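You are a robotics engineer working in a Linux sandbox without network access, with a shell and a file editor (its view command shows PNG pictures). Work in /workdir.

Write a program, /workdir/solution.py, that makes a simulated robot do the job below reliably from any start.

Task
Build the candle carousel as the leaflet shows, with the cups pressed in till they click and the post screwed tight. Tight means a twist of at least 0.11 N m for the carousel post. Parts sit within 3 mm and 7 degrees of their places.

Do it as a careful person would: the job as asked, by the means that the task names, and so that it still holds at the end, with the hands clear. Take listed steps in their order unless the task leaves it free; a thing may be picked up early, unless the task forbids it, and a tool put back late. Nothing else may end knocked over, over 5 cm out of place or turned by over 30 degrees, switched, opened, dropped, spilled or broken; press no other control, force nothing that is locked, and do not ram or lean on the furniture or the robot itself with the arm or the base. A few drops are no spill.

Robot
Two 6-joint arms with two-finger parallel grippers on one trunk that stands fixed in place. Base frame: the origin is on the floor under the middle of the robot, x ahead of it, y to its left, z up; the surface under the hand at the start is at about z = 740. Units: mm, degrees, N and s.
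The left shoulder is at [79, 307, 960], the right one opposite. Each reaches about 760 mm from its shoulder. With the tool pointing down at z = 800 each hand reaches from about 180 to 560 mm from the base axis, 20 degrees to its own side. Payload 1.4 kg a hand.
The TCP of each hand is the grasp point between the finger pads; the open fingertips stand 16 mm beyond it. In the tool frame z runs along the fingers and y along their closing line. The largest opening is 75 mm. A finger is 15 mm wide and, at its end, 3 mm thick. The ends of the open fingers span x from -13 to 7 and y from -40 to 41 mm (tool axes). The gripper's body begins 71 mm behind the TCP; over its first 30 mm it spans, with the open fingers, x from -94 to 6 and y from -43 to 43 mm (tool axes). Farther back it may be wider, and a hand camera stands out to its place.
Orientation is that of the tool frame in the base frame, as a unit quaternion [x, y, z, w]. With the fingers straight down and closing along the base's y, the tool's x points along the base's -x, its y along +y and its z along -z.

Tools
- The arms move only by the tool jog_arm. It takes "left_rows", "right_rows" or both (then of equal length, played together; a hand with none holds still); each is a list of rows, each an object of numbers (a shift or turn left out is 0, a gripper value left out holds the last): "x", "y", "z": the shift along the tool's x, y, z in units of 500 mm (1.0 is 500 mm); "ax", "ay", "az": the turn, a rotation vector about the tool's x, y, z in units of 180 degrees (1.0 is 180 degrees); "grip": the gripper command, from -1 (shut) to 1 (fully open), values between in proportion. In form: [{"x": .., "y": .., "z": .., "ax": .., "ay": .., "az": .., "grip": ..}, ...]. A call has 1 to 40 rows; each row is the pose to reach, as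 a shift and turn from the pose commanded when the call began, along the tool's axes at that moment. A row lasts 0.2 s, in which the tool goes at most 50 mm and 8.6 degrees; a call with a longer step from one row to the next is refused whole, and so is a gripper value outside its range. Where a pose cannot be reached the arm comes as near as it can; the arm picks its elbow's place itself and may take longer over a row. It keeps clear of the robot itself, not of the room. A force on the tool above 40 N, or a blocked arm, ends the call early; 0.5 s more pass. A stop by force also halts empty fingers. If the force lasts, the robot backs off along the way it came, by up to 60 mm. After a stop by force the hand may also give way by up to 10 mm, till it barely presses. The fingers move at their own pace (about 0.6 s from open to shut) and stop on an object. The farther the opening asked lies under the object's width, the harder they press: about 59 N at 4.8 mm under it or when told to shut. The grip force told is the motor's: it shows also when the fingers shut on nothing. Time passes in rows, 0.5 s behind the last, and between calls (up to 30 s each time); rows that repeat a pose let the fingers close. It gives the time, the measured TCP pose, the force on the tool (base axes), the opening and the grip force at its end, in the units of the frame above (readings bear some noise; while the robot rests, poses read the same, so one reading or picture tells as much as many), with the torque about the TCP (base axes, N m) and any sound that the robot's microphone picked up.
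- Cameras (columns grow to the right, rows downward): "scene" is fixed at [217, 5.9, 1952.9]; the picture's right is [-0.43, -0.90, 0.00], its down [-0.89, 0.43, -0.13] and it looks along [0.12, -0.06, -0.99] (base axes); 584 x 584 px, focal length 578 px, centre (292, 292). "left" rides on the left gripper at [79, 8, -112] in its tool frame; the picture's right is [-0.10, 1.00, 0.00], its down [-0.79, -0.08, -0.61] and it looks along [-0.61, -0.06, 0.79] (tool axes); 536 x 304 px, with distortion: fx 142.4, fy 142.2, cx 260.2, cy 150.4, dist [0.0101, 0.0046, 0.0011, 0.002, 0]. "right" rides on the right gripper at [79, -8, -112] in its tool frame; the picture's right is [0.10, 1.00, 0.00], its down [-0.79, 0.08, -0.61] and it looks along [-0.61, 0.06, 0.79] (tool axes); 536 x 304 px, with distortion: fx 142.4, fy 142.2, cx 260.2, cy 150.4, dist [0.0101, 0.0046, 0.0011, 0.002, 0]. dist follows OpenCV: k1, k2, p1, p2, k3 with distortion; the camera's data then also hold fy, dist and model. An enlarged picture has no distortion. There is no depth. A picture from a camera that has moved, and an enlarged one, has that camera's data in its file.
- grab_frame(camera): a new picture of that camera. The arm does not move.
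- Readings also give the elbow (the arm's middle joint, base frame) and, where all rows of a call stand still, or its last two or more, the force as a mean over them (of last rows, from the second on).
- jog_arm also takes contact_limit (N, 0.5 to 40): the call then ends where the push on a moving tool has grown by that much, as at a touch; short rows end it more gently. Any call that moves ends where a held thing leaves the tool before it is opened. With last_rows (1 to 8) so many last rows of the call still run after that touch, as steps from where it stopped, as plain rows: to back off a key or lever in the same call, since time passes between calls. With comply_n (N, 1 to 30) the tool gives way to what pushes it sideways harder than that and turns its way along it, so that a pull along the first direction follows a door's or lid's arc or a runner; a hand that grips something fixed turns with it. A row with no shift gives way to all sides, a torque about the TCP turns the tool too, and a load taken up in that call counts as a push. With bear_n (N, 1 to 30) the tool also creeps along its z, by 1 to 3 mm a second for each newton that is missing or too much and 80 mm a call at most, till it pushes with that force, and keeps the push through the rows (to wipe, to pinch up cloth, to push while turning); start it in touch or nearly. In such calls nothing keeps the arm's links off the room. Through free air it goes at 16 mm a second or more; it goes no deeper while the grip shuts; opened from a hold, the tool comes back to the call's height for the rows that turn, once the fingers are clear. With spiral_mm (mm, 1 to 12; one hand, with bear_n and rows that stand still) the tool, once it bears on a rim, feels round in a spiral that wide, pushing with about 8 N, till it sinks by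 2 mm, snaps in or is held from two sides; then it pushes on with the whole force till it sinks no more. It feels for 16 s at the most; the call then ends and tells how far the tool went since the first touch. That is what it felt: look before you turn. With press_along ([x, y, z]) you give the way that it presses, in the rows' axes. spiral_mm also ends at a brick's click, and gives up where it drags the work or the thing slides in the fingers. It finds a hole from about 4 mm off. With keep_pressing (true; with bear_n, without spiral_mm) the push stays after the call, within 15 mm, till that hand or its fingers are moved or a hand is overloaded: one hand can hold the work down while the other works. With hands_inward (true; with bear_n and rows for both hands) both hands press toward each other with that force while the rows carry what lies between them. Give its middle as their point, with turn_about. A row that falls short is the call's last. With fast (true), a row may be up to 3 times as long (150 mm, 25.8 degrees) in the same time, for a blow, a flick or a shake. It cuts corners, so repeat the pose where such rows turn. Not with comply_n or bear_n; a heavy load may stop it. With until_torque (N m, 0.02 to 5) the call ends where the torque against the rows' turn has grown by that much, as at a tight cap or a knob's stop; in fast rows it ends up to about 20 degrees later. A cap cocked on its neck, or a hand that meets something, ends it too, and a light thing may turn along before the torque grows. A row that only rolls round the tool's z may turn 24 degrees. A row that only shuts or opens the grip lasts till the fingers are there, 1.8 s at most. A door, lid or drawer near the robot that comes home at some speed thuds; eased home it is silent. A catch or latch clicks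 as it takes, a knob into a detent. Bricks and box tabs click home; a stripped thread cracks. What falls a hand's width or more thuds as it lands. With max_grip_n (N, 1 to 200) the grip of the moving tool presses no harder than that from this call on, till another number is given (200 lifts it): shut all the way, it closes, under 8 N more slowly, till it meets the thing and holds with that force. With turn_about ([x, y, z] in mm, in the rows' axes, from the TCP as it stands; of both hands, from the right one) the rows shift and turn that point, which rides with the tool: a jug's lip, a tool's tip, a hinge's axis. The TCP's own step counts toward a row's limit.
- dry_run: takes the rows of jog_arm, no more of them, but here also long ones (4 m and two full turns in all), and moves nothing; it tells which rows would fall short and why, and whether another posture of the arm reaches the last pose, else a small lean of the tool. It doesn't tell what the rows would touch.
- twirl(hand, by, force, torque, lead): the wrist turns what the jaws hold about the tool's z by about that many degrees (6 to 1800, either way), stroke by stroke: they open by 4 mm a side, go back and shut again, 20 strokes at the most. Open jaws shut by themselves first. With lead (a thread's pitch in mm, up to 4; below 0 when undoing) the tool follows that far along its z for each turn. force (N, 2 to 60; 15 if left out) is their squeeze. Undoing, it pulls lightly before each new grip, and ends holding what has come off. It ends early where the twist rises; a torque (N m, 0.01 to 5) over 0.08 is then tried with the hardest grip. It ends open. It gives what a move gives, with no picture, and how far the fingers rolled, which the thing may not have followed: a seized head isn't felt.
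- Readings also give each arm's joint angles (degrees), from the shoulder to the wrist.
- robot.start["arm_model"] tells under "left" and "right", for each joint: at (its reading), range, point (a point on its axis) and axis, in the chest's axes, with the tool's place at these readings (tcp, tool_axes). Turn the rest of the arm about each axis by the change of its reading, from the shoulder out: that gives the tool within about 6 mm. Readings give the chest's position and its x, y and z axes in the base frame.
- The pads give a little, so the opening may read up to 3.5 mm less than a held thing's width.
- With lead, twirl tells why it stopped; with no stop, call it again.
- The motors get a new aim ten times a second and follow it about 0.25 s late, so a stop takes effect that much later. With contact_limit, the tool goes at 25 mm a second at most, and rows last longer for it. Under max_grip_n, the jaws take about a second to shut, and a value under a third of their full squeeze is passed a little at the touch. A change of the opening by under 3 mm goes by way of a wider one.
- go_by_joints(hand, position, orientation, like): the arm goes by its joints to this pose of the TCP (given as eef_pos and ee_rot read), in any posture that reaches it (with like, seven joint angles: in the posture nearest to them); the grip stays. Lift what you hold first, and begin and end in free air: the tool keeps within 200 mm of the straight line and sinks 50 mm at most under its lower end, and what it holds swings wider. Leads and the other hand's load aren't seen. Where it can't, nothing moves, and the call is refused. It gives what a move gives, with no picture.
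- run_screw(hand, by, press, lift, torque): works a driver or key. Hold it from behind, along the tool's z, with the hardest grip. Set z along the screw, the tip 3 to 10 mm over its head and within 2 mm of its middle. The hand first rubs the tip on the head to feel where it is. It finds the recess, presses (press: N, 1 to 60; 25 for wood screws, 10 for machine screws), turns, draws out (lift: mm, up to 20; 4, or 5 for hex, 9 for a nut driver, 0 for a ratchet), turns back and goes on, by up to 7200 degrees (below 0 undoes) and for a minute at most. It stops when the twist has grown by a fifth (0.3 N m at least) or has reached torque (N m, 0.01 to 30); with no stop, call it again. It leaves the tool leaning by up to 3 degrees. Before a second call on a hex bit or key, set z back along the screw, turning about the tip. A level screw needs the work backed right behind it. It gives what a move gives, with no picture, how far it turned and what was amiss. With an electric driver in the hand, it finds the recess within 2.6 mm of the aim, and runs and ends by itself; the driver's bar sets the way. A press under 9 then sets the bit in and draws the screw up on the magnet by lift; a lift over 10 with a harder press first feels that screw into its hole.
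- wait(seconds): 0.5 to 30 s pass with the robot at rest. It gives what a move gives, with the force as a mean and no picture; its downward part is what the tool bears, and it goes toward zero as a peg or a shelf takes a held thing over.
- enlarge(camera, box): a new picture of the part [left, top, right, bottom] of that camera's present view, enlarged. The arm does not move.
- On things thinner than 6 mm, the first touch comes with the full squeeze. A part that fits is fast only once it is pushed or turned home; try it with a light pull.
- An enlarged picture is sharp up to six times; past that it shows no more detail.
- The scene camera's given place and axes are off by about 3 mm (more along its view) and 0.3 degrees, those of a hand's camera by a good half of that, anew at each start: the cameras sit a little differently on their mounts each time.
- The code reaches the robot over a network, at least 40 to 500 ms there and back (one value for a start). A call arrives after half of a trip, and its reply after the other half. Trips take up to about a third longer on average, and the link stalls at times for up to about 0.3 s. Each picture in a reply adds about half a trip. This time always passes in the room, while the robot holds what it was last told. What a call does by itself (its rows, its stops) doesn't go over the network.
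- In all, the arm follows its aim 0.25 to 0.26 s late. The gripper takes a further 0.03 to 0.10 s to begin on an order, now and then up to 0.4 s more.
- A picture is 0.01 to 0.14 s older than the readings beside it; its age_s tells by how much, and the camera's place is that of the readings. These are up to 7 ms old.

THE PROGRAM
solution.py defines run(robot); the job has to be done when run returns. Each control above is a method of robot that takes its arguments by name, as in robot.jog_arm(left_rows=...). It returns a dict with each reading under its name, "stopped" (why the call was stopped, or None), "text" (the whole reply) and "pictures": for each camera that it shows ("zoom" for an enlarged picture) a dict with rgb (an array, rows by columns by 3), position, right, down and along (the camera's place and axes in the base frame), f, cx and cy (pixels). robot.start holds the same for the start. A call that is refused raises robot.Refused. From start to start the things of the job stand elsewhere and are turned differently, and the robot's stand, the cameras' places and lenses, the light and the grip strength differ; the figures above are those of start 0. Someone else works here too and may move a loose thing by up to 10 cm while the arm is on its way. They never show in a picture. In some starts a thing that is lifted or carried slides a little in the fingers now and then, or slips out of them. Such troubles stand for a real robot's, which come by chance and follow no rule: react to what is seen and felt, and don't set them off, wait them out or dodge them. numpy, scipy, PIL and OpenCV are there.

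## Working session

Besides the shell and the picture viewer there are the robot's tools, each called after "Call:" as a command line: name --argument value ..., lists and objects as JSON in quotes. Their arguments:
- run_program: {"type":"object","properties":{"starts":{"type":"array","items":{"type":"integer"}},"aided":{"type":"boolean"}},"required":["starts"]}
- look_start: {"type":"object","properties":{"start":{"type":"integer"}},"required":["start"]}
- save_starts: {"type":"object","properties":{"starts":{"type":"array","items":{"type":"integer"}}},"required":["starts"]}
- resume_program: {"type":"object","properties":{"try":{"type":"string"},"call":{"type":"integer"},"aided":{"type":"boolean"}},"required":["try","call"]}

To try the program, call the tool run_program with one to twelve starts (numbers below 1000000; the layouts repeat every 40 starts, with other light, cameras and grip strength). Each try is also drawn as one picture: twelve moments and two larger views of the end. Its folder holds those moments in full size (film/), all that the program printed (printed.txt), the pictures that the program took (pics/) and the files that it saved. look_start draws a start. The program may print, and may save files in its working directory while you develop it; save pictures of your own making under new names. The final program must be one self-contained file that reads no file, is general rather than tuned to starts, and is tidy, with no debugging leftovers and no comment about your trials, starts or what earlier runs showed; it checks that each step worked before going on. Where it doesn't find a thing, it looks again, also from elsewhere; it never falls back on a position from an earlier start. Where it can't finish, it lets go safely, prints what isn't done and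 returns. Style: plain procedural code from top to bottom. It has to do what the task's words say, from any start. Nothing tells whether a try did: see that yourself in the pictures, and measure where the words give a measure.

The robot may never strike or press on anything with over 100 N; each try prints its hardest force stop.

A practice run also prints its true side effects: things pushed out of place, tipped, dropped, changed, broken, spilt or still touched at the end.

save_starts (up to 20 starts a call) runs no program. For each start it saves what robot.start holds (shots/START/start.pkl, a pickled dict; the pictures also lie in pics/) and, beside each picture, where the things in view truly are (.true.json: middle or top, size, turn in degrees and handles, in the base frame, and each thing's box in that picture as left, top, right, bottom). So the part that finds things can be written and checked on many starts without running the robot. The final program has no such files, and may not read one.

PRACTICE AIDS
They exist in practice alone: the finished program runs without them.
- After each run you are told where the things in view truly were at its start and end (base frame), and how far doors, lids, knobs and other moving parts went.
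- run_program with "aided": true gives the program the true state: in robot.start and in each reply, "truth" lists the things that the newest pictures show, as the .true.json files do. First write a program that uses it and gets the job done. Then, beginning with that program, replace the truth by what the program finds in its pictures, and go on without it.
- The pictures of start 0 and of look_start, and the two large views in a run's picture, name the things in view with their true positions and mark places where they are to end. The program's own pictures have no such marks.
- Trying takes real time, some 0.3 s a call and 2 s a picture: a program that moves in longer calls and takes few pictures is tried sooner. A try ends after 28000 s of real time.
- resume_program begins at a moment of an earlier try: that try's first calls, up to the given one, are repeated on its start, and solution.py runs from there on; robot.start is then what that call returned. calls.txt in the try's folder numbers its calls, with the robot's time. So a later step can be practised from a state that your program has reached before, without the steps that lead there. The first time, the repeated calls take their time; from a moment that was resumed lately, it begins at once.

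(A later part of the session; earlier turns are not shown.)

View /tmp/m.png

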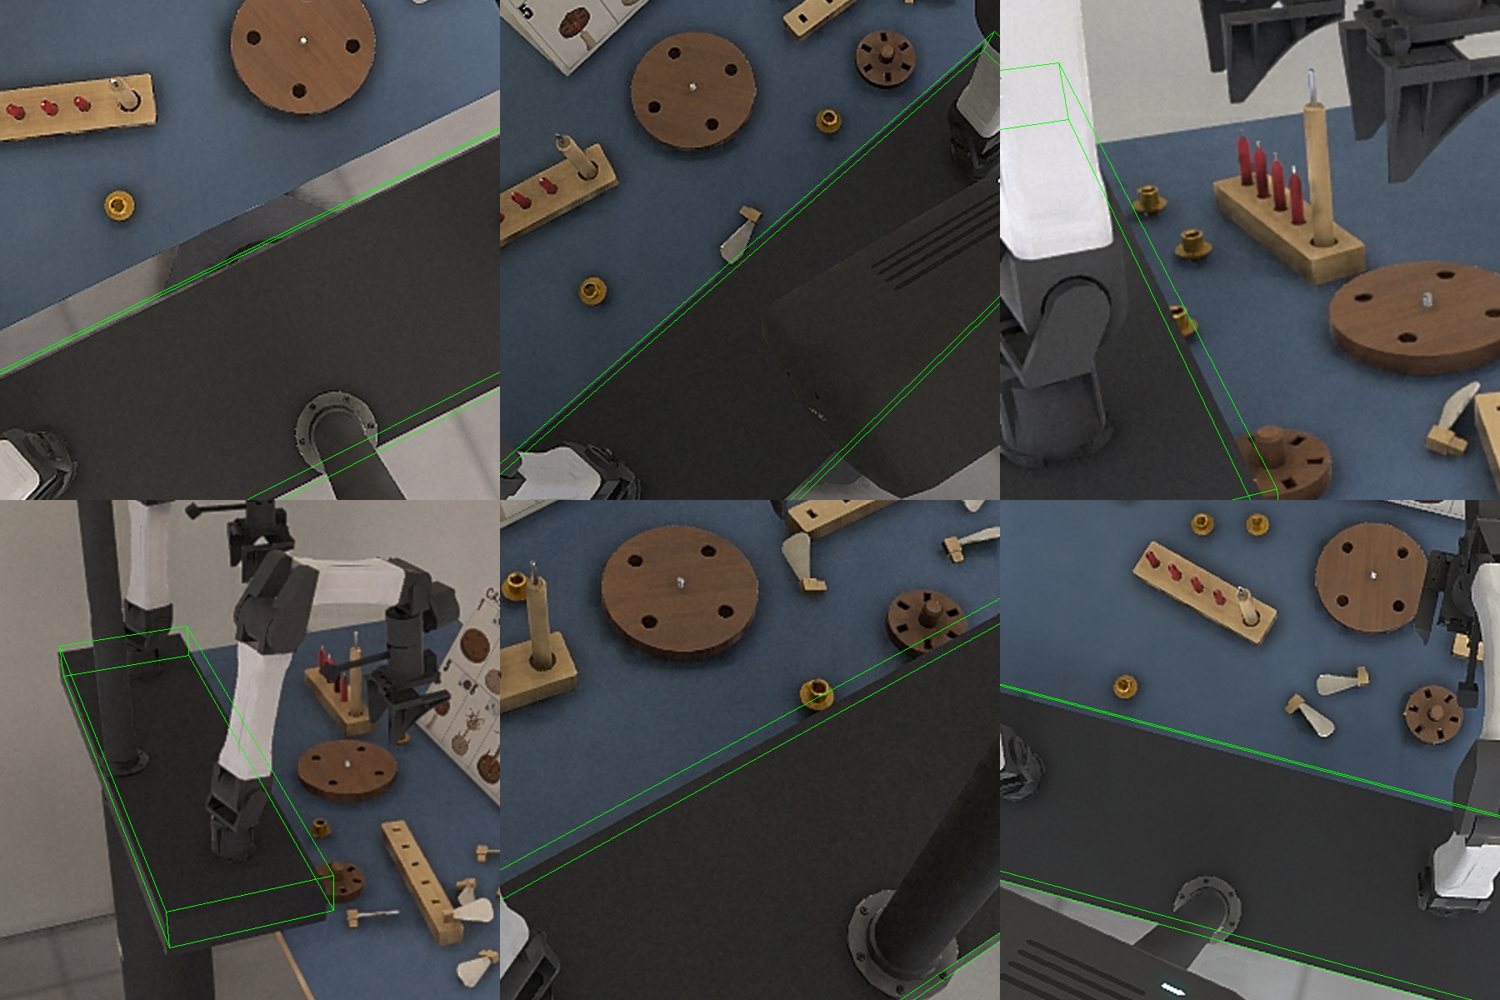

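```bash
cd /workdir && wc -l src/*.py dev.py sim.py off.py && cat src/1_geometry.py src/2_models.py
```

```text
   132 src/1_geometry.py
   153 src/2_models.py
   270 src/3_vision.py
   300 src/4_arm.py
   283 src/5_survey.py
   321 src/6_plan.py
   411 src/7_hands.py
   153 src/8_job.py
   105 dev.py
   198 sim.py
    29 off.py
  2355 total
"""Build the candle carousel: post, four cups, four candles, hub and six vanes.

Poses are 4x4 matrices in the base frame; units are mm, degrees and N.
"""
import cv2
import numpy as np
from numpy.linalg import inv, norm
from scipy.optimize import least_squares
from scipy.sparse.csgraph import dijkstra
from scipy.spatial import ConvexHull
from scipy.spatial.transform import Rotation

TABLE = 740.0
HANDS = ("left", "right")
SIDE = {"left": 1.0, "right": -1.0}
X, Y, Z = 0, 1, 2

state = {}      # the robot, its last readings and what is known about each arm
things = []     # everything found on the table
dice = np.random.default_rng(0)


class Trouble(Exception):
    """A step did not work out."""


# ---------------------------------------------------------------- geometry

def shift(x=0.0, y=0.0, z=0.0):
    xyz = np.stack(np.broadcast_arrays(x, y, z), -1)
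    pose = np.tile(np.eye(4), xyz.shape[:-1] + (1, 1))
    pose[..., :3, 3] = xyz
    return pose


def turn(axis, degrees):
    angle = np.radians(degrees)
    i, j = (axis + 1) % 3, (axis + 2) % 3
    pose = np.tile(np.eye(4), np.shape(angle) + (1, 1))
    pose[..., i, i] = pose[..., j, j] = np.cos(angle)
    pose[..., j, i] = np.sin(angle)
    pose[..., i, j] = -np.sin(angle)
    return pose


def pose_of(rotation, position):
    pose = shift(*position)
    pose[:3, :3] = rotation
    return pose


def put(pose, points):
    """The points of a frame, seen from the frame in which its pose is given."""
    return np.asarray(points) @ np.swapaxes(pose[..., :3, :3], -1, -2) + pose[..., None, :3, 3]


def as_step(pose):
    """A pose as shift and rotation vector."""
    return np.r_[pose[:3, 3], Rotation.from_matrix(pose[:3, :3]).as_rotvec(degrees=True)]


def from_step(step):
    return pose_of(Rotation.from_rotvec(step[3:], degrees=True).as_matrix(), step[:3])


def yaw_of(pose):
    return np.degrees(np.arctan2(pose[..., 1, 0], pose[..., 0, 0]))


def tilt_of(pose):
    return np.degrees(np.arccos(np.clip(pose[..., 2, 2], -1, 1)))


def wrap(degrees, period=360.0):
    return (degrees + period / 2) % period - period / 2


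def grid(*axes):
    """All combinations of the given values, as one flat array for each."""
    return [a.ravel() for a in np.meshgrid(*axes, indexing="ij")]


# ---------------------------------------------------------------- kinematics

JOINT_LOW = np.array([-148.0, -88, 2, -88, 2, -118])
JOINT_HIGH = np.array([173.0, 118, 175, 88, 178, 118])
UPPER_ARM, FOREARM, ELBOW_OFFSET, WRIST = 264.0, 245.0, 60.0, 74.0
FLANGE = shift(166.3, 0, -44) @ turn(Y, 90)


def arm_root(hand):
    return shift(60, 300 * SIDE[hand], 960) @ shift(*state[hand]["root"])


def links(hand, joints):
    """The frames of upper arm, forearm, wrist and tool."""
    s = SIDE[hand]
    q = np.moveaxis(np.asarray(joints, float), -1, 0)
    upper = arm_root(hand) @ turn(Z, -s * q[0]) @ shift(20) @ turn(Y, q[1])
    fore = upper @ shift(z=UPPER_ARM) @ turn(Y, q[2] - 90)
    wrist = fore @ shift(FOREARM, 0, ELBOW_OFFSET) @ turn(Y, q[3])
    tool = wrist @ shift(WRIST) @ turn(Z, s * (q[4] - 90)) @ turn(X, -s * q[5]) @ FLANGE
    return upper, fore, wrist, tool


def pointing(azimuth, lean):
    """The tool turned this way about the vertical, its fingers leaning forward from straight down."""
    return turn(Z, azimuth) @ turn(Y, 180 - lean)


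def tool_at(hand, joints):
    return links(hand, joints)[3]


def joints_for(hand, tool):
    """Joint angles for tool poses; NaN where the arm is too short."""
    s = SIDE[hand]
    centre = inv(arm_root(hand)) @ tool @ inv(FLANGE)
    bearing = np.degrees(np.arctan2(centre[..., 1, 3], centre[..., 0, 3]))
    m = turn(Z, -bearing) @ centre
    pitch = np.arctan2(-m[..., 2, 0], m[..., 0, 0])
    out = m[..., 0, 3] - 20 - WRIST * np.cos(pitch)
    up = m[..., 2, 3] + WRIST * np.sin(pitch)
    fore = np.hypot(FOREARM, ELBOW_OFFSET)
    cosine = (out ** 2 + up ** 2 - UPPER_ARM ** 2 - fore ** 2) / (2 * UPPER_ARM * fore)
    bend = np.arccos(np.where(abs(cosine) < 1, cosine, np.nan))
    shoulder = np.arctan2(out, up) - np.arctan2(fore * np.sin(bend), UPPER_ARM + fore * np.cos(bend))
    elbow = bend + np.arctan2(ELBOW_OFFSET, FOREARM)
    swing = np.arcsin(np.clip(m[..., 1, 0], -1, 1))
    roll = np.arctan2(-m[..., 1, 2], m[..., 1, 1])
    return np.degrees(np.stack([-s * np.radians(bearing), shoulder, elbow, pitch - shoulder - elbow + np.pi / 2,
                                np.pi / 2 + s * swing, -s * roll], -1))


# ---------------------------------------------------------------- shapes of the things

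def ring(radius, z=0.0, count=24):
    angle = np.arange(count) * 2 * np.pi / count
    return np.c_[radius * np.cos(angle), radius * np.sin(angle), np.full(count, z)]


def lathe(*profile, count=24):
    return np.vstack([ring(radius, z, count) for radius, z in profile])


def oblong(half_x, half_y, z=0.0):
    return np.array([[half_x, half_y, z], [-half_x, half_y, z], [-half_x, -half_y, z], [half_x, -half_y, z]], float)


def slab(xs, ys, zs):
    return np.column_stack(grid(xs, ys, zs)).astype(float)


def make_model(solids, holes=(), step=1.2):
    """A shape of convex solids (corners, colour) and holes in the first one, with points sampled along all edges.

    A hole is its outline on top and, if it is chamfered, the outline below the chamfer.
    """
    edges, planes = [], []
    for number, (corners, _) in enumerate(solids):
        hull = ConvexHull(corners)
        planes.append(np.unique(hull.equations.round(5), axis=0))
        for face, (vertices, neighbours) in enumerate(zip(hull.simplices, hull.neighbors)):
            for k, other in enumerate(neighbours):
                first, second = hull.equations[[face, other], :3]
                if other > face and first @ second < 0.99999:
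                    edges.append(np.r_[corners[np.delete(vertices, k)].ravel(), first, second, number])
    for hole in holes:
        for outline in hole:
            for start, end, top in zip(outline, np.roll(outline, -1, 0), hole[0]):
                facing = np.array([0, 0, 1.0]) if np.all(start == top) else np.cross(top - start, end - start)
                edges.append(np.r_[start, end, np.tile(facing / norm(facing), 2), -1])
    edges = np.array(edges)
    length = norm(edges[:, 3:6] - edges[:, :3], axis=1)
    count = np.maximum(1, np.round(length / step)).astype(int)
    where = np.concatenate([(np.arange(n) + 0.5) / n for n in count])[:, None]
    each = np.repeat(edges, count, 0)
    span = each[:, 3:6] - each[:, :3]
    corners = np.vstack([solid[0] for solid in solids])
    middle = (corners.min(0) + corners.max(0)) / 2
    return dict(solids=solids, holes=holes, planes=planes, corners=corners, middle=middle,
                radius=norm(corners - middle, axis=1).max(), point=each[:, :3] + where * span,
                along=span / norm(span, axis=1, keepdims=True), first=each[:, 6:9], second=each[:, 9:12],
                solid=each[:, 12].astype(int), length=np.repeat(length / count, count))


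def vane_solids():
    """Block, peg and pitched blade; the origin is under the block, x runs along the blade."""
    block = np.vstack([oblong(7.35, 5.35, z) for z in (0, 18)]
                      + [oblong(a, b, z) for z in (0.65, 17.35) for a, b in ((8, 5.35), (7.35, 6))])
    peg = np.vstack([oblong(6, 3.5), oblong(6, 3.5, -10.5), oblong(4.8, 2.3, -12)])
    arc = np.radians([0, 22, 44, 66, 88, 105])
    half = np.vstack([[8, 5.2], np.c_[60 + 12 * np.cos(arc), 6.4 + 12 * np.sin(arc)]])
    blade = [(x, side * y, z) for x, y in half for side in (-1, 1) for z in (-1.2, 1.2)]
    return [(block, "wood"), (peg, "wood"), (put(BLADE, blade), "white")]


def finger_solids(opening):
    """The two fingers in the tool frame, each as a tip and a root."""
    tip = slab((-6, 4.7), (0.25, 2.5), [16]), slab((-8, 6.3), (0.25, 3), [14])
    middle = slab((-29, 6.3), (0.7, 7.4), [-12])
    root = slab((-75, 6.2), (2.3, 26), [-55])
    return [(np.vstack(part) * [1, side, 1] + [0, side * opening / 2, 0], "dark")
            for part in ((*tip, middle), (middle, root)) for side in (-1, 1)]


def holes_at(seats, *outlines):
    return [[put(seat, outline) for outline in outlines] for seat in seats]


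def moved(solids, pose):
    return [(put(pose, corners), colour) for corners, colour in solids]


BLADE = shift(z=11) @ turn(X, 35)
BASE_HEIGHT = 20.0
CUP_HOLES = turn(Z, 90.0 * np.arange(4)) @ shift(62.2)
SOCKETS = turn(Z, 60.0 * np.arange(6)) @ shift(32)
DROOP = shift(0.7, 0, 0.3) @ turn(Y, 5)      # how a vane hangs in its socket
RACKED_CANDLES = shift(40.0 * np.arange(4) - 90, 0, 8)
RACKED_POST = shift(85, 0, 8)

CANDLE = [(lathe((6.25, 0), (6.25, 65), (1.5, 74)), "red")]
POST = [(lathe((10, 14.5), (10, 159), (8, 161)), "wood"), (lathe((12.3, 0), (13, 0.7), (13, 12.5), (11, 14.5)), "brass"),
        (lathe((3, 161), (3, 193), (2, 194), count=12), "steel")]
CANDLE_RACK = [(slab((-114.6, 114.6), (-29.8, 29.8), (0, 27.6)), "wood")]
RACK_HOLES = holes_at(RACKED_CANDLES, ring(8.1, 19.6)) + holes_at([RACKED_POST], ring(14.8, 19.6))
MODELS = {
    "base": make_model([(lathe((90, -BASE_HEIGHT), (90, -0.7), (89.3, 0), count=96), "brown"),
                        (lathe((3.7, 0), (3.7, 11.5), (3, 12.3), count=16), "steel")],
                       holes_at(CUP_HOLES, ring(9.45), ring(8.28, -1.3)), 2.0),
    "post": make_model(POST, step=2.5),
    "cup": make_model([(lathe((10.41, 0), (10.41, 15.45), (9.9, 15.95), count=36), "brass"),
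                       (lathe((17.9, 0), (17.9, -0.8), (10.3, -6), count=48), "brass"),
                       (lathe((7.9, -6), (7.9, -11), (7, -12)), "brass")], [[ring(8.23, 15.95), ring(6.77, 14.1)]]),
    "candle": make_model(CANDLE),
    "hub": make_model([(lathe((44, -17), (44, 0), count=48), "brown"), (lathe((11, 0), (11, 24), (8, 27)), "brown")],
                      holes_at(SOCKETS, oblong(7.45, 4.95), oblong(6.2, 3.65, -1.3))),
    "vane": make_model(vane_solids()),
    "candle rack": make_model(CANDLE_RACK, RACK_HOLES, 3),
    "full rack": make_model(CANDLE_RACK + moved(POST, RACKED_POST)
                            + [solid for seat in RACKED_CANDLES for solid in moved(CANDLE, seat)], RACK_HOLES, 3),
    "vane rack": make_model([(slab((-149.6, 149.6), (-19.8, 19.8), (0, 25.6)), "wood")],
                            holes_at(shift(50.0 * np.arange(6) - 125, 0, 25.6), oblong(4.2, 6.6)), 3),
    "leaflet": make_model([(np.vstack([slab((0, 300), (-215, 215), [0]), slab((150, 160), (-215, 215), [265])]),
                            "white")], step=8),
}


def add_thing(kind, pose, on=None):
    """A thing is done when it sits in its seat, and fast when it is screwed or clicked in."""
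    things.append(dict(kind=kind, pose=pose, on=on, seat=None, done=False, fast=False, unsure=False,
                       moves=0, failures=0, views=[]))
    return things[-1]


def all_of(kind):
    return [thing for thing in things if thing["kind"] == kind]


def with_riders(thing):
    """A thing and all that it carries."""
    return [thing] + [rider for other in things if other["on"] is thing for rider in with_riders(other)]


def relocate(thing, pose):
    change = pose @ inv(thing["pose"])
    for rider in with_riders(thing):
        rider["pose"] = change @ rider["pose"]


def root_of(thing):
    return root_of(thing["on"]) if thing["on"] else thing


def middle_of(thing):
    return put(thing["pose"], [MODELS[thing["kind"]]["middle"]])[0]


def others(*left_out):
    return [thing for thing in things if not any(thing is one for one in left_out)]


def apart_from(thing):
    return others(*with_riders(thing)) if thing else things
```

```bash
cd /workdir && cat src/6_plan.py
```

```text
# ---------------------------------------------------------------- choosing grasps

PAD = np.array([(-6, 0, 16), (4.7, 0, 16), (6.3, 0, 14), (6.3, 0, -12), (-29, 0, -12), (-8, 0, 14)])
FINGER_ROOM = 12.0      # how much wider than the part the fingers open
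NUDGE = 45.0            # how far a part that cannot be taken is swept
REGRASP = 25.0          # the cost of putting a part down to take it another way


def pinches(kind, frame, width, floor, depth=9.5, leans=np.arange(-50, 111, 10)):
    """Grasps (tool pose, width) that close along a frame's y and lean from its -z, the fingertips above a floor."""
    tools = pointing(0, leans.astype(float)) @ shift(1, 0, -depth)
    tools = frame @ shift(z=np.maximum(0, floor - put(tools, PAD)[..., 2].min(1))) @ tools
    balls = np.vstack([finger_balls(width + 2), finger_balls(width + FINGER_ROOM), BODY_BALLS])
    gaps = model_gaps(centres_of(tools, balls), balls[:, 3], [(MODELS[kind], np.eye(4))])
    return [(tool, width) for tool in tools[gaps > 0.3]]


def rod_pinches(kind, heights, width):
    """From the top end, and across the rod so shallowly that it can be taken lying."""
    grasps = pinches(kind, shift(z=heights[0]), width, -20)
    for height in heights:
        for pitch, leans in ((90, np.arange(0, 61, 15)), (-90, np.arange(-60, 1, 15))):
            grasps += pinches(kind, shift(z=height) @ turn(Y, pitch), width, 1.8 - width / 2, leans=leans)
    return grasps


def vane_pinches():
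    """Across the block's ends at the two corners that the blade leaves free, across its sides, and from top to peg."""
    grasps = []
    for flip in turn(Z, np.array([0.0, 180])):
        for corner in (shift(0, -2.5, 15) @ turn(X, 35), shift(0, 2.5, 7) @ turn(X, 215)):
            grasps += pinches("vane", corner @ turn(Z, 90) @ flip, 16, -2.3, 11, np.arange(-35, 86, 7.5))
        grasps += pinches("vane", shift(-1, 0, 10) @ flip, 12, -7, leans=np.arange(-30, 61, 15))
        for rest, _ in RESTING["vane"][:2]:
            middle = put(rest, [(0, 0, 3)])[0]
            grasps += pinches("vane", inv(rest) @ shift(*middle[:2], TABLE + 5) @ flip, 31, -3.5, 12, np.arange(-10, 51, 15))
    return grasps


GRASPS = {
    "base": pinches("base", shift(z=8), 7.4, -5.5, leans=np.arange(-30, 51, 10)),
    "post": rod_pinches("post", (146, 90, 35), 20),
    "cup": pinches("cup", shift(z=8), 20.8, -6.5) + pinches("cup", shift(z=-10) @ turn(X, 180), 15.8, -3.5, 12),
    "candle": rod_pinches("candle", [48], 12.5),
    "hub": pinches("hub", shift(z=15), 22, -12) + pinches("hub", shift(z=22), 22, -6.5, leans=np.arange(-20, 41, 10)),
    "vane": vane_pinches(),
}
# How high above its goal the hand waits and looks.
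HOVER = {"base": 40, "post": 62, "cup": 35, "candle": 45, "hub": 55, "vane": 35}
# The parts in the leaflet's order: how many, what they go on, their seats there, how deep they go in,
# how hard they are pressed, and how near the seat they must then be.
PARTS = {
    "post": dict(count=1, support="base", seats=[shift(z=4.5)], depth=8, push=3, within=2.5),
    "cup": dict(count=4, support="base", seats=CUP_HOLES @ shift(z=6), depth=6, push=14, within=0),
    "candle": dict(count=4, support="cup", seats=[shift(z=2)], depth=14, push=4, within=5),
    "hub": dict(count=1, support="post", seats=[shift(z=181)], depth=30, push=5, within=5),
    "vane": dict(count=6, support="hub", seats=SOCKETS, depth=12, push=4, within=3),
}
# The ways in which parts are put on the table; a vane let go in the last way topples into the first.
PUT_DOWN = {"post": [resting(0), resting(11.5, 90)], "cup": [resting(12), resting(16, 180)],
            "candle": [resting(0), resting(6.5, 90)], "hub": [resting(17)],
            "vane": [rest for rest, _ in RESTING["vane"][:3]] + [resting(12, 0, -25)]}


def lack(value, wanted):
    return np.maximum(wanted - value, 0)


def rate(hand, tools, width, hover, around):
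    """The cost of coming straight down to each of these tool poses; it rises steeply near the limits of what can be done."""
    cost = np.full(len(tools), np.inf)
    balls = hand_balls(hand, width + FINGER_ROOM)
    height = np.min(tools[:, 2, :3] @ balls[:, :3].T - balls[:, 3], 1) + tools[:, 2, 3] - TABLE
    downward = np.flatnonzero((tools[:, 2, 2] < 0.05) & (height > -1.5))
    for some in np.array_split(downward, 1 + len(downward) // 1000):
        joints = joints_for(hand, shift(z=np.array([0, 0.45, 1]) * hover)[:, None] @ tools[some])
        room = joint_room(hand, joints).min(0)
        some, joints, room = some[room > 1], joints[:, room > 1], room[room > 1]
        if len(some):
            gap, height = gaps_at(hand, joints.reshape(-1, 6), balls, around, far=8).reshape(3, -1, 2).min(0).T
            sight = tools[some, :3, :3] @ (state[hand]["mount"][:3, 3] - [0, 0, 10])
            slant = np.degrees(np.arccos(sight[:, 2] / norm(sight, axis=1)))
            comfort = (lack(room, 14) ** 2 / 4 + 3 * lack(gap, 8) + lack(40, slant) ** 2 / 40
                       + (180 - tilt_of(tools[some])) ** 2 / 150 + abs(joints[0, :, 4:] - [90, 0]).sum(1) / 30)
            risk = 20 * (lack(room, 5) + lack(gap, 0.8) + lack(height, -0.3))
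            cost[some] = np.where(np.minimum(gap, height) > -1.5, comfort + risk, np.inf)
    return cost


def rate_grasps(hand, kind, grasps, poses, around):
    """For each pose of a part and each grasp, the least cost and its tool pose; round parts may be taken from any side."""
    frames, widths = map(np.array, zip(*grasps))
    spins = turn(Z, np.arange(0.0, 1 if kind == "vane" else 360, 15))
    tools = (np.array(poses)[:, None] @ spins)[:, None] @ frames[:, None]
    cost = np.empty(tools.shape[:3])
    for width in set(widths):
        alike = tools[:, widths == width]
        cost[:, widths == width] = rate(hand, alike.reshape(-1, 4, 4), width, HOVER[kind], around).reshape(alike.shape[:3])
    return cost.min(2), np.take_along_axis(tools, cost.argmin(2)[..., None, None, None], 2)[:, :, 0]


def done_of(kind):
    return [thing for thing in all_of(kind) if thing["done"]]


def free_seats(kind):
    """The supports and seat numbers that wait for a part of this kind; vanes go in clockwise, to leave room for the hand."""
    def taken(support, number):
        return any(part["on"] is support and part["seat"] == number for part in done_of(kind))

    seats = [(support, number) for support in done_of(PARTS[kind]["support"]) for number in range(len(PARTS[kind]["seats"]))
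             if not taken(support, number)]
    return [(hub, number) for hub, number in seats if kind == "vane" and taken(hub, (number + 1) % 6)] or seats


def seat_pose(kind, support, number):
    return support["pose"] @ PARTS[kind]["seats"][number]


def rate_seats(hand, part, grasps):
    kind = part["kind"]
    return rate_grasps(hand, kind, grasps, [seat_pose(kind, *seat) for seat in free_seats(kind)], others(part))


def rate_finishes(part):
    """For each hand and grasp, the least cost of seating the part, and the turn of the hub that this takes."""
    turns = np.arange(-180.0, 180, 15) if part["kind"] == "vane" and state["hub turns"] < 4 else np.zeros(1)
    support = all_of(PARTS[part["kind"]]["support"])[0]
    pose, costs = support["pose"], []
    for degrees in turns:
        relocate(support, pose @ turn(Z, degrees))
        costs.append([rate_seats(hand, part, GRASPS[part["kind"]])[0].min(0) for hand in HANDS])
    relocate(support, pose)
    costs = np.array(costs) + np.where(turns == 0, 0, 8 + abs(turns) / 30)[:, None, None]
    return costs.min(0), turns[costs.argmin(0)]


def table_spots(thing, margin):
    """Places this far within the table's edges, and how much room each has all round once the thing is away."""
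    spots = np.column_stack(grid(np.arange(220.0, 600, 20), np.arange(-500.0, 501, 20), [TABLE + 10]))
    low, high = state["table seen"]
    spots = spots[np.all((spots[:, :2] > low + margin) & (spots[:, :2] < high - margin), 1)]
    shelf = SHELF, shift(z=TABLE - SHELF["corners"][:, 2].min())
    return spots, model_gaps(spots[..., None], np.zeros(1), placed(apart_from(thing)) + [shelf], 150)


def stretch(hand, points, easy):
    """A rough cost of working at each of these points; up to the easy distance from the shoulder it is nothing."""
    distance = norm((points - arm_root(hand)[:3, 3])[..., :2], axis=-1)
    return (lack(easy, distance) ** 2 + lack(distance, 300) ** 2) / 400


def crowding(spots, point):
    """A rough cost of having the carousel and a loose part this close together."""
    return lack(norm((spots - point)[:, :2], axis=1), 190) ** 2 / 100


def part_gaps(part, poses):
    balls = part_balls(part["kind"], np.eye(4))
    return model_gaps(centres_of(poses, balls), balls[:, 3], placed(others(part)))


def table_poses(part):
    """Poses for putting a part down at roomy spots handy for one arm or both; also each one's way of lying and gap."""
    kind, model = part["kind"], MODELS[part["kind"]]
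    spots, room = table_spots(part, model["radius"] + 20)
    left, right = (stretch(hand, spots, 330) for hand in HANDS)
    common = (norm(spots - middle_of(part), axis=1) / 100 + crowding(spots, all_of("base")[0]["pose"][:3, 3])
              + 3 * lack(room, min(model["radius"], 60) + 30))
    chosen, poses, ways = [], [], []
    for cost in [left, right, left + right] * 2:
        chosen.append(spots[np.argmin(cost + common + 1000 * sum(norm(spots - spot, axis=1) < 100 for spot in chosen))])
    for way, rest in enumerate(PUT_DOWN[kind]):
        upright = kind != "vane" and abs(rest[2, 2]) > 0.99
        for pose in turn(Z, np.arange(0.0, 1 if upright else 360, 20 if kind == "vane" else 45)) @ rest:
            poses += [shift(*(spot - put(pose, [model["middle"]])[0])[:2]) @ pose for spot in chosen]
            ways += [way] * len(chosen)
    return np.array(poses), np.array(ways), part_gaps(part, np.array(poses))


def rate_detours(part, finishes):
    """The cost of going on from each grasp by way of the table, the table poses, and the cost from each of these."""
    poses, ways, gaps = table_poses(part)
    reach, _ = rate_picks(part, poses)
    detours = finishes
    for _ in range(4):
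        onward = (reach + np.minimum(finishes, detours)[:, None]).min((0, 2))
        if part["kind"] == "vane":
            onward[ways == ways.max()] = onward[ways == 0] + 10
        onward[gaps < 8] = np.inf
        detours = REGRASP + (reach + onward[:, None]).min(1)
    return detours, poses[gaps >= 8], onward[gaps >= 8]


def grounded(part):
    """A part's pose, with the small error in height taken out if it lies on the table."""
    gap = corners_of(part)[:, 2].min() - TABLE
    return shift(z=-gap if gap < 4 else 0) @ part["pose"]


def rate_picks(part, poses):
    """For each hand, pose of the part and grasp, the cost of taking it, and the tool pose."""
    kind = part["kind"]
    return map(np.array, zip(*(rate_grasps(hand, kind, GRASPS[kind], poses, others(part)) for hand in HANDS)))


def plan_pick(part):
    """The hand, grasp and width to take a part with, and how far to turn the hub before that; None if it must be nudged."""
    grasps, pose = GRASPS[part["kind"]], grounded(part)
    picks, tools = rate_picks(part, [pose])
    lying = not part["on"] and corners_of(part)[:, 2].min() < TABLE + 6
    if lying and picks.min() > 100 + 40 * part["moves"]:
        return None
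    picks = picks[:, 0] + dice.uniform(0, 6 * part["failures"] + part["moves"] ** 2, picks[:, 0].shape)
    finishes, turns = rate_finishes(part)
    onward = finishes
    if np.min(picks + finishes) > picks.min() + REGRASP + 15:
        onward = np.minimum(finishes, rate_detours(part, finishes)[0])
    if not np.isfinite(picks + onward).any():
        raise Trouble(f"no way was found to take the {part['kind']} to its place")
    side, k = np.unravel_index(np.argmin(picks + onward), picks.shape)
    degrees = turns[side, k] if onward[side, k] == finishes[side, k] else 0
    log('plan', part["kind"], HANDS[side], k, 'pick %.0f onward %.0f finish %.0f best pick %.0f best finish %.0f' % (picks[side, k], onward[side, k], finishes[side, k], picks.min(), finishes.min()), 'turn', degrees, 'tilts', round(180 - tilt_of(tools[side, 0, k])), round(180 - tilt_of(grasps[k][0])))  # DEV
    return HANDS[side], inv(pose) @ tools[side, 0, k], grasps[k][1], degrees


def plan_nudge(part):
    """Hand, first and last tool pose and likely outcome of sweeping one end of a part along the table with shut fingers."""
    middle, sizes, angle = cv2.minAreaRect(corners_of(part)[:, :2].astype(np.float32))
    half = abs(sizes[0] - sizes[1]) / 2 + 1
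    end, way = grid((0, 180), np.arange(0.0, 360, 30))
    ends = shift(*middle, TABLE + 3) @ turn(Z, angle + 90 * (sizes[1] > sizes[0]) + end) @ shift(half)
    swing = np.degrees(np.arctan2(NUDGE * np.sin(np.radians(way)), 2 * half))
    outcomes = ends @ turn(Z, way) @ shift(NUDGE) @ turn(Z, swing - way) @ inv(ends) @ grounded(part)
    picks, _ = rate_picks(part, outcomes)
    remote = np.min([stretch(hand, outcomes[:, :3, 3], 330) for hand in HANDS], 0) + 3 * lack(outcomes[:, X, 3], 260)
    afterwards = np.minimum(picks.min((0, 2)), 200) + remote / 3 + 10 * lack(part_gaps(part, outcomes), 8)
    k, back, azimuth, lean = grid(np.arange(len(way)), np.arange(12, 70, 8), np.arange(-150, 151, 30), (-15, 0, 20, 35, 50))
    sweeps = (ends @ turn(Z, way))[k] @ shift(np.array([-back, NUDGE + 8 - back]))
    tools = shift(*np.moveaxis(sweeps[..., :3, 3], -1, 0)) @ pointing(azimuth, lean) @ shift(z=-15)
    tools[..., Z, 3] += 0.1 * abs(lean)
    costs = np.array([rate(hand, tools[0], -FINGER_ROOM, 35, things) + rate(hand, tools[1], -FINGER_ROOM, 35, others(part))
                      for hand in HANDS]) / 2 + back + (afterwards + dice.uniform(0, 10 * part["moves"], len(way)))[k]
    side, best = np.unravel_index(costs.argmin(), costs.shape)
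    if not np.isfinite(costs[side, best]):
        raise Trouble(f"a {part['kind']} lies where it cannot be taken")
    log('nudge', part["kind"], middle_of(part), HANDS[side], 'cost %.0f' % costs[side, best], 'pick then %.0f' % picks.min((0, 2))[k[best]], end[k[best]], way[k[best]], back[best], lean[best])  # DEV
    return HANDS[side], *tools[:, best], outcomes[k[best]]


def plan_put_down(hand, poses, onward):
    """The cost and pose of the best of the table poses for the part in the hand; it may be let go a little above."""
    arm = state[hand]
    lifts = np.array([0.0, 2, 4, 7, 11])
    costs, tools = rate_grasps(hand, arm["load"]["kind"], [(inv(arm["in hand"]), arm["width"])],
                               (shift(z=lifts)[:, None] @ poses).reshape(-1, 4, 4), others(arm["load"]))
    costs = costs[:, 0] + (np.minimum(onward, 1000) + lifts[:, None] ** 2).ravel()
    return costs.min(), tools[costs.argmin(), 0] @ arm["in hand"]


def plan_delivery(hand):
    """Where to take the part in the hand: its pose there, and the seat, or None if it must go by way of the table."""
    arm = state[hand]
    part = arm["load"]
    costs, tools = rate_seats(hand, part, [(inv(arm["in hand"]), arm["width"])])
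    costs = costs[:, 0] + dice.uniform(0, 6 * part["failures"], len(costs)) + 40 * arm["misses"]
    best = costs.argmin()
    log('seat costs', costs.round())  # DEV
    if costs[best] > 70:
        cost, pose = plan_put_down(hand, *rate_detours(part, rate_finishes(part)[0])[1:])
        log('table cost', cost.round(), pose[:3, 3], yaw_of(pose).round(), tilt_of(pose).round())  # DEV
        if cost + REGRASP + 15 < costs[best]:
            return pose, None
    if not np.isfinite(costs[best]):
        raise Trouble(f"no way was found to put the {part['kind']} anywhere")
    return tools[best, 0] @ arm["in hand"], free_seats(part["kind"])[best]


def plan_stroke(thing, degrees):
    """The hand and the row of grasps round a thing's axis that turn it by this much, or as far as is comfortable."""
    kind = thing["kind"]
    spins = turn(Z, np.arange(0.0, 360, 5) * np.sign(degrees))
    options = [(hand, grasp, width) for hand in HANDS for grasp, width in GRASPS[kind] if tilt_of(grasp) > 125]
    costs = np.array([rate(hand, thing["pose"] @ spins @ grasp, width, HOVER[kind], others(thing))
                      for hand, grasp, width in options])
    choices = []
    for steps in range(min(3, round(abs(degrees) / 5)), round(abs(degrees) / 5) + 1):
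        worst = np.max([np.roll(costs, -k, 1) for k in range(steps + 1)], 0)
        choices.append((worst.min() + 12 * abs(degrees) / 5 / steps, steps, *np.unravel_index(worst.argmin(), worst.shape)))
    cost, steps, option, first = min(choices)
    if not np.isfinite(cost):
        raise Trouble(f"the {kind} cannot be turned where it stands")
    hand, grasp, width = options[option]
    return hand, np.roll(spins, -first, 0)[:steps + 1] @ grasp, width


def plan_carry(base):
    """Hand, grasp, width, hover and goal for taking the carousel to where the arms work better; None if it stands well."""
    spots, room = table_spots(base, 110)
    spots = np.vstack([base["pose"][:3, 3], spots[room >= 110]])
    costs = []
    for kind in PARTS:
        costs += [np.min([stretch(hand, spots, 390) + stretch(hand, middle_of(part), 500) for hand in HANDS], 0)
                  for part in all_of(kind) if not part["done"]]
    costs = np.mean(costs, 0) + norm((spots - spots[0])[:, :2], axis=1) / 100
    costs += sum(crowding(spots, middle_of(vane)) for vane in all_of("vane")) / 2
    kind = "post" if done_of("post") else "base"
    for k in np.argsort(costs)[:10]:
        if costs[k] < costs[0] - 5:
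            goal = shift(*(spots[k] - spots[0])[:2]) @ base["pose"]
            around = others(*done_of("post"))
            rated = [rate_grasps(hand, kind, GRASPS[kind], [base["pose"]], around) for hand in HANDS]
            ends = [rate_grasps(hand, kind, GRASPS[kind], [goal], apart_from(base)) for hand in HANDS]
            total = np.array([start[0][0] + end[0][0] for start, end in zip(rated, ends)])
            if total.min() < 80:
                side, g = np.unravel_index(total.argmin(), total.shape)
                grasp = inv(base["pose"]) @ rated[side][1][0, g]
                return HANDS[side], grasp, GRASPS[kind][g][1], HOVER[kind], ends[side][1][0, g] @ inv(grasp)
    return None
```

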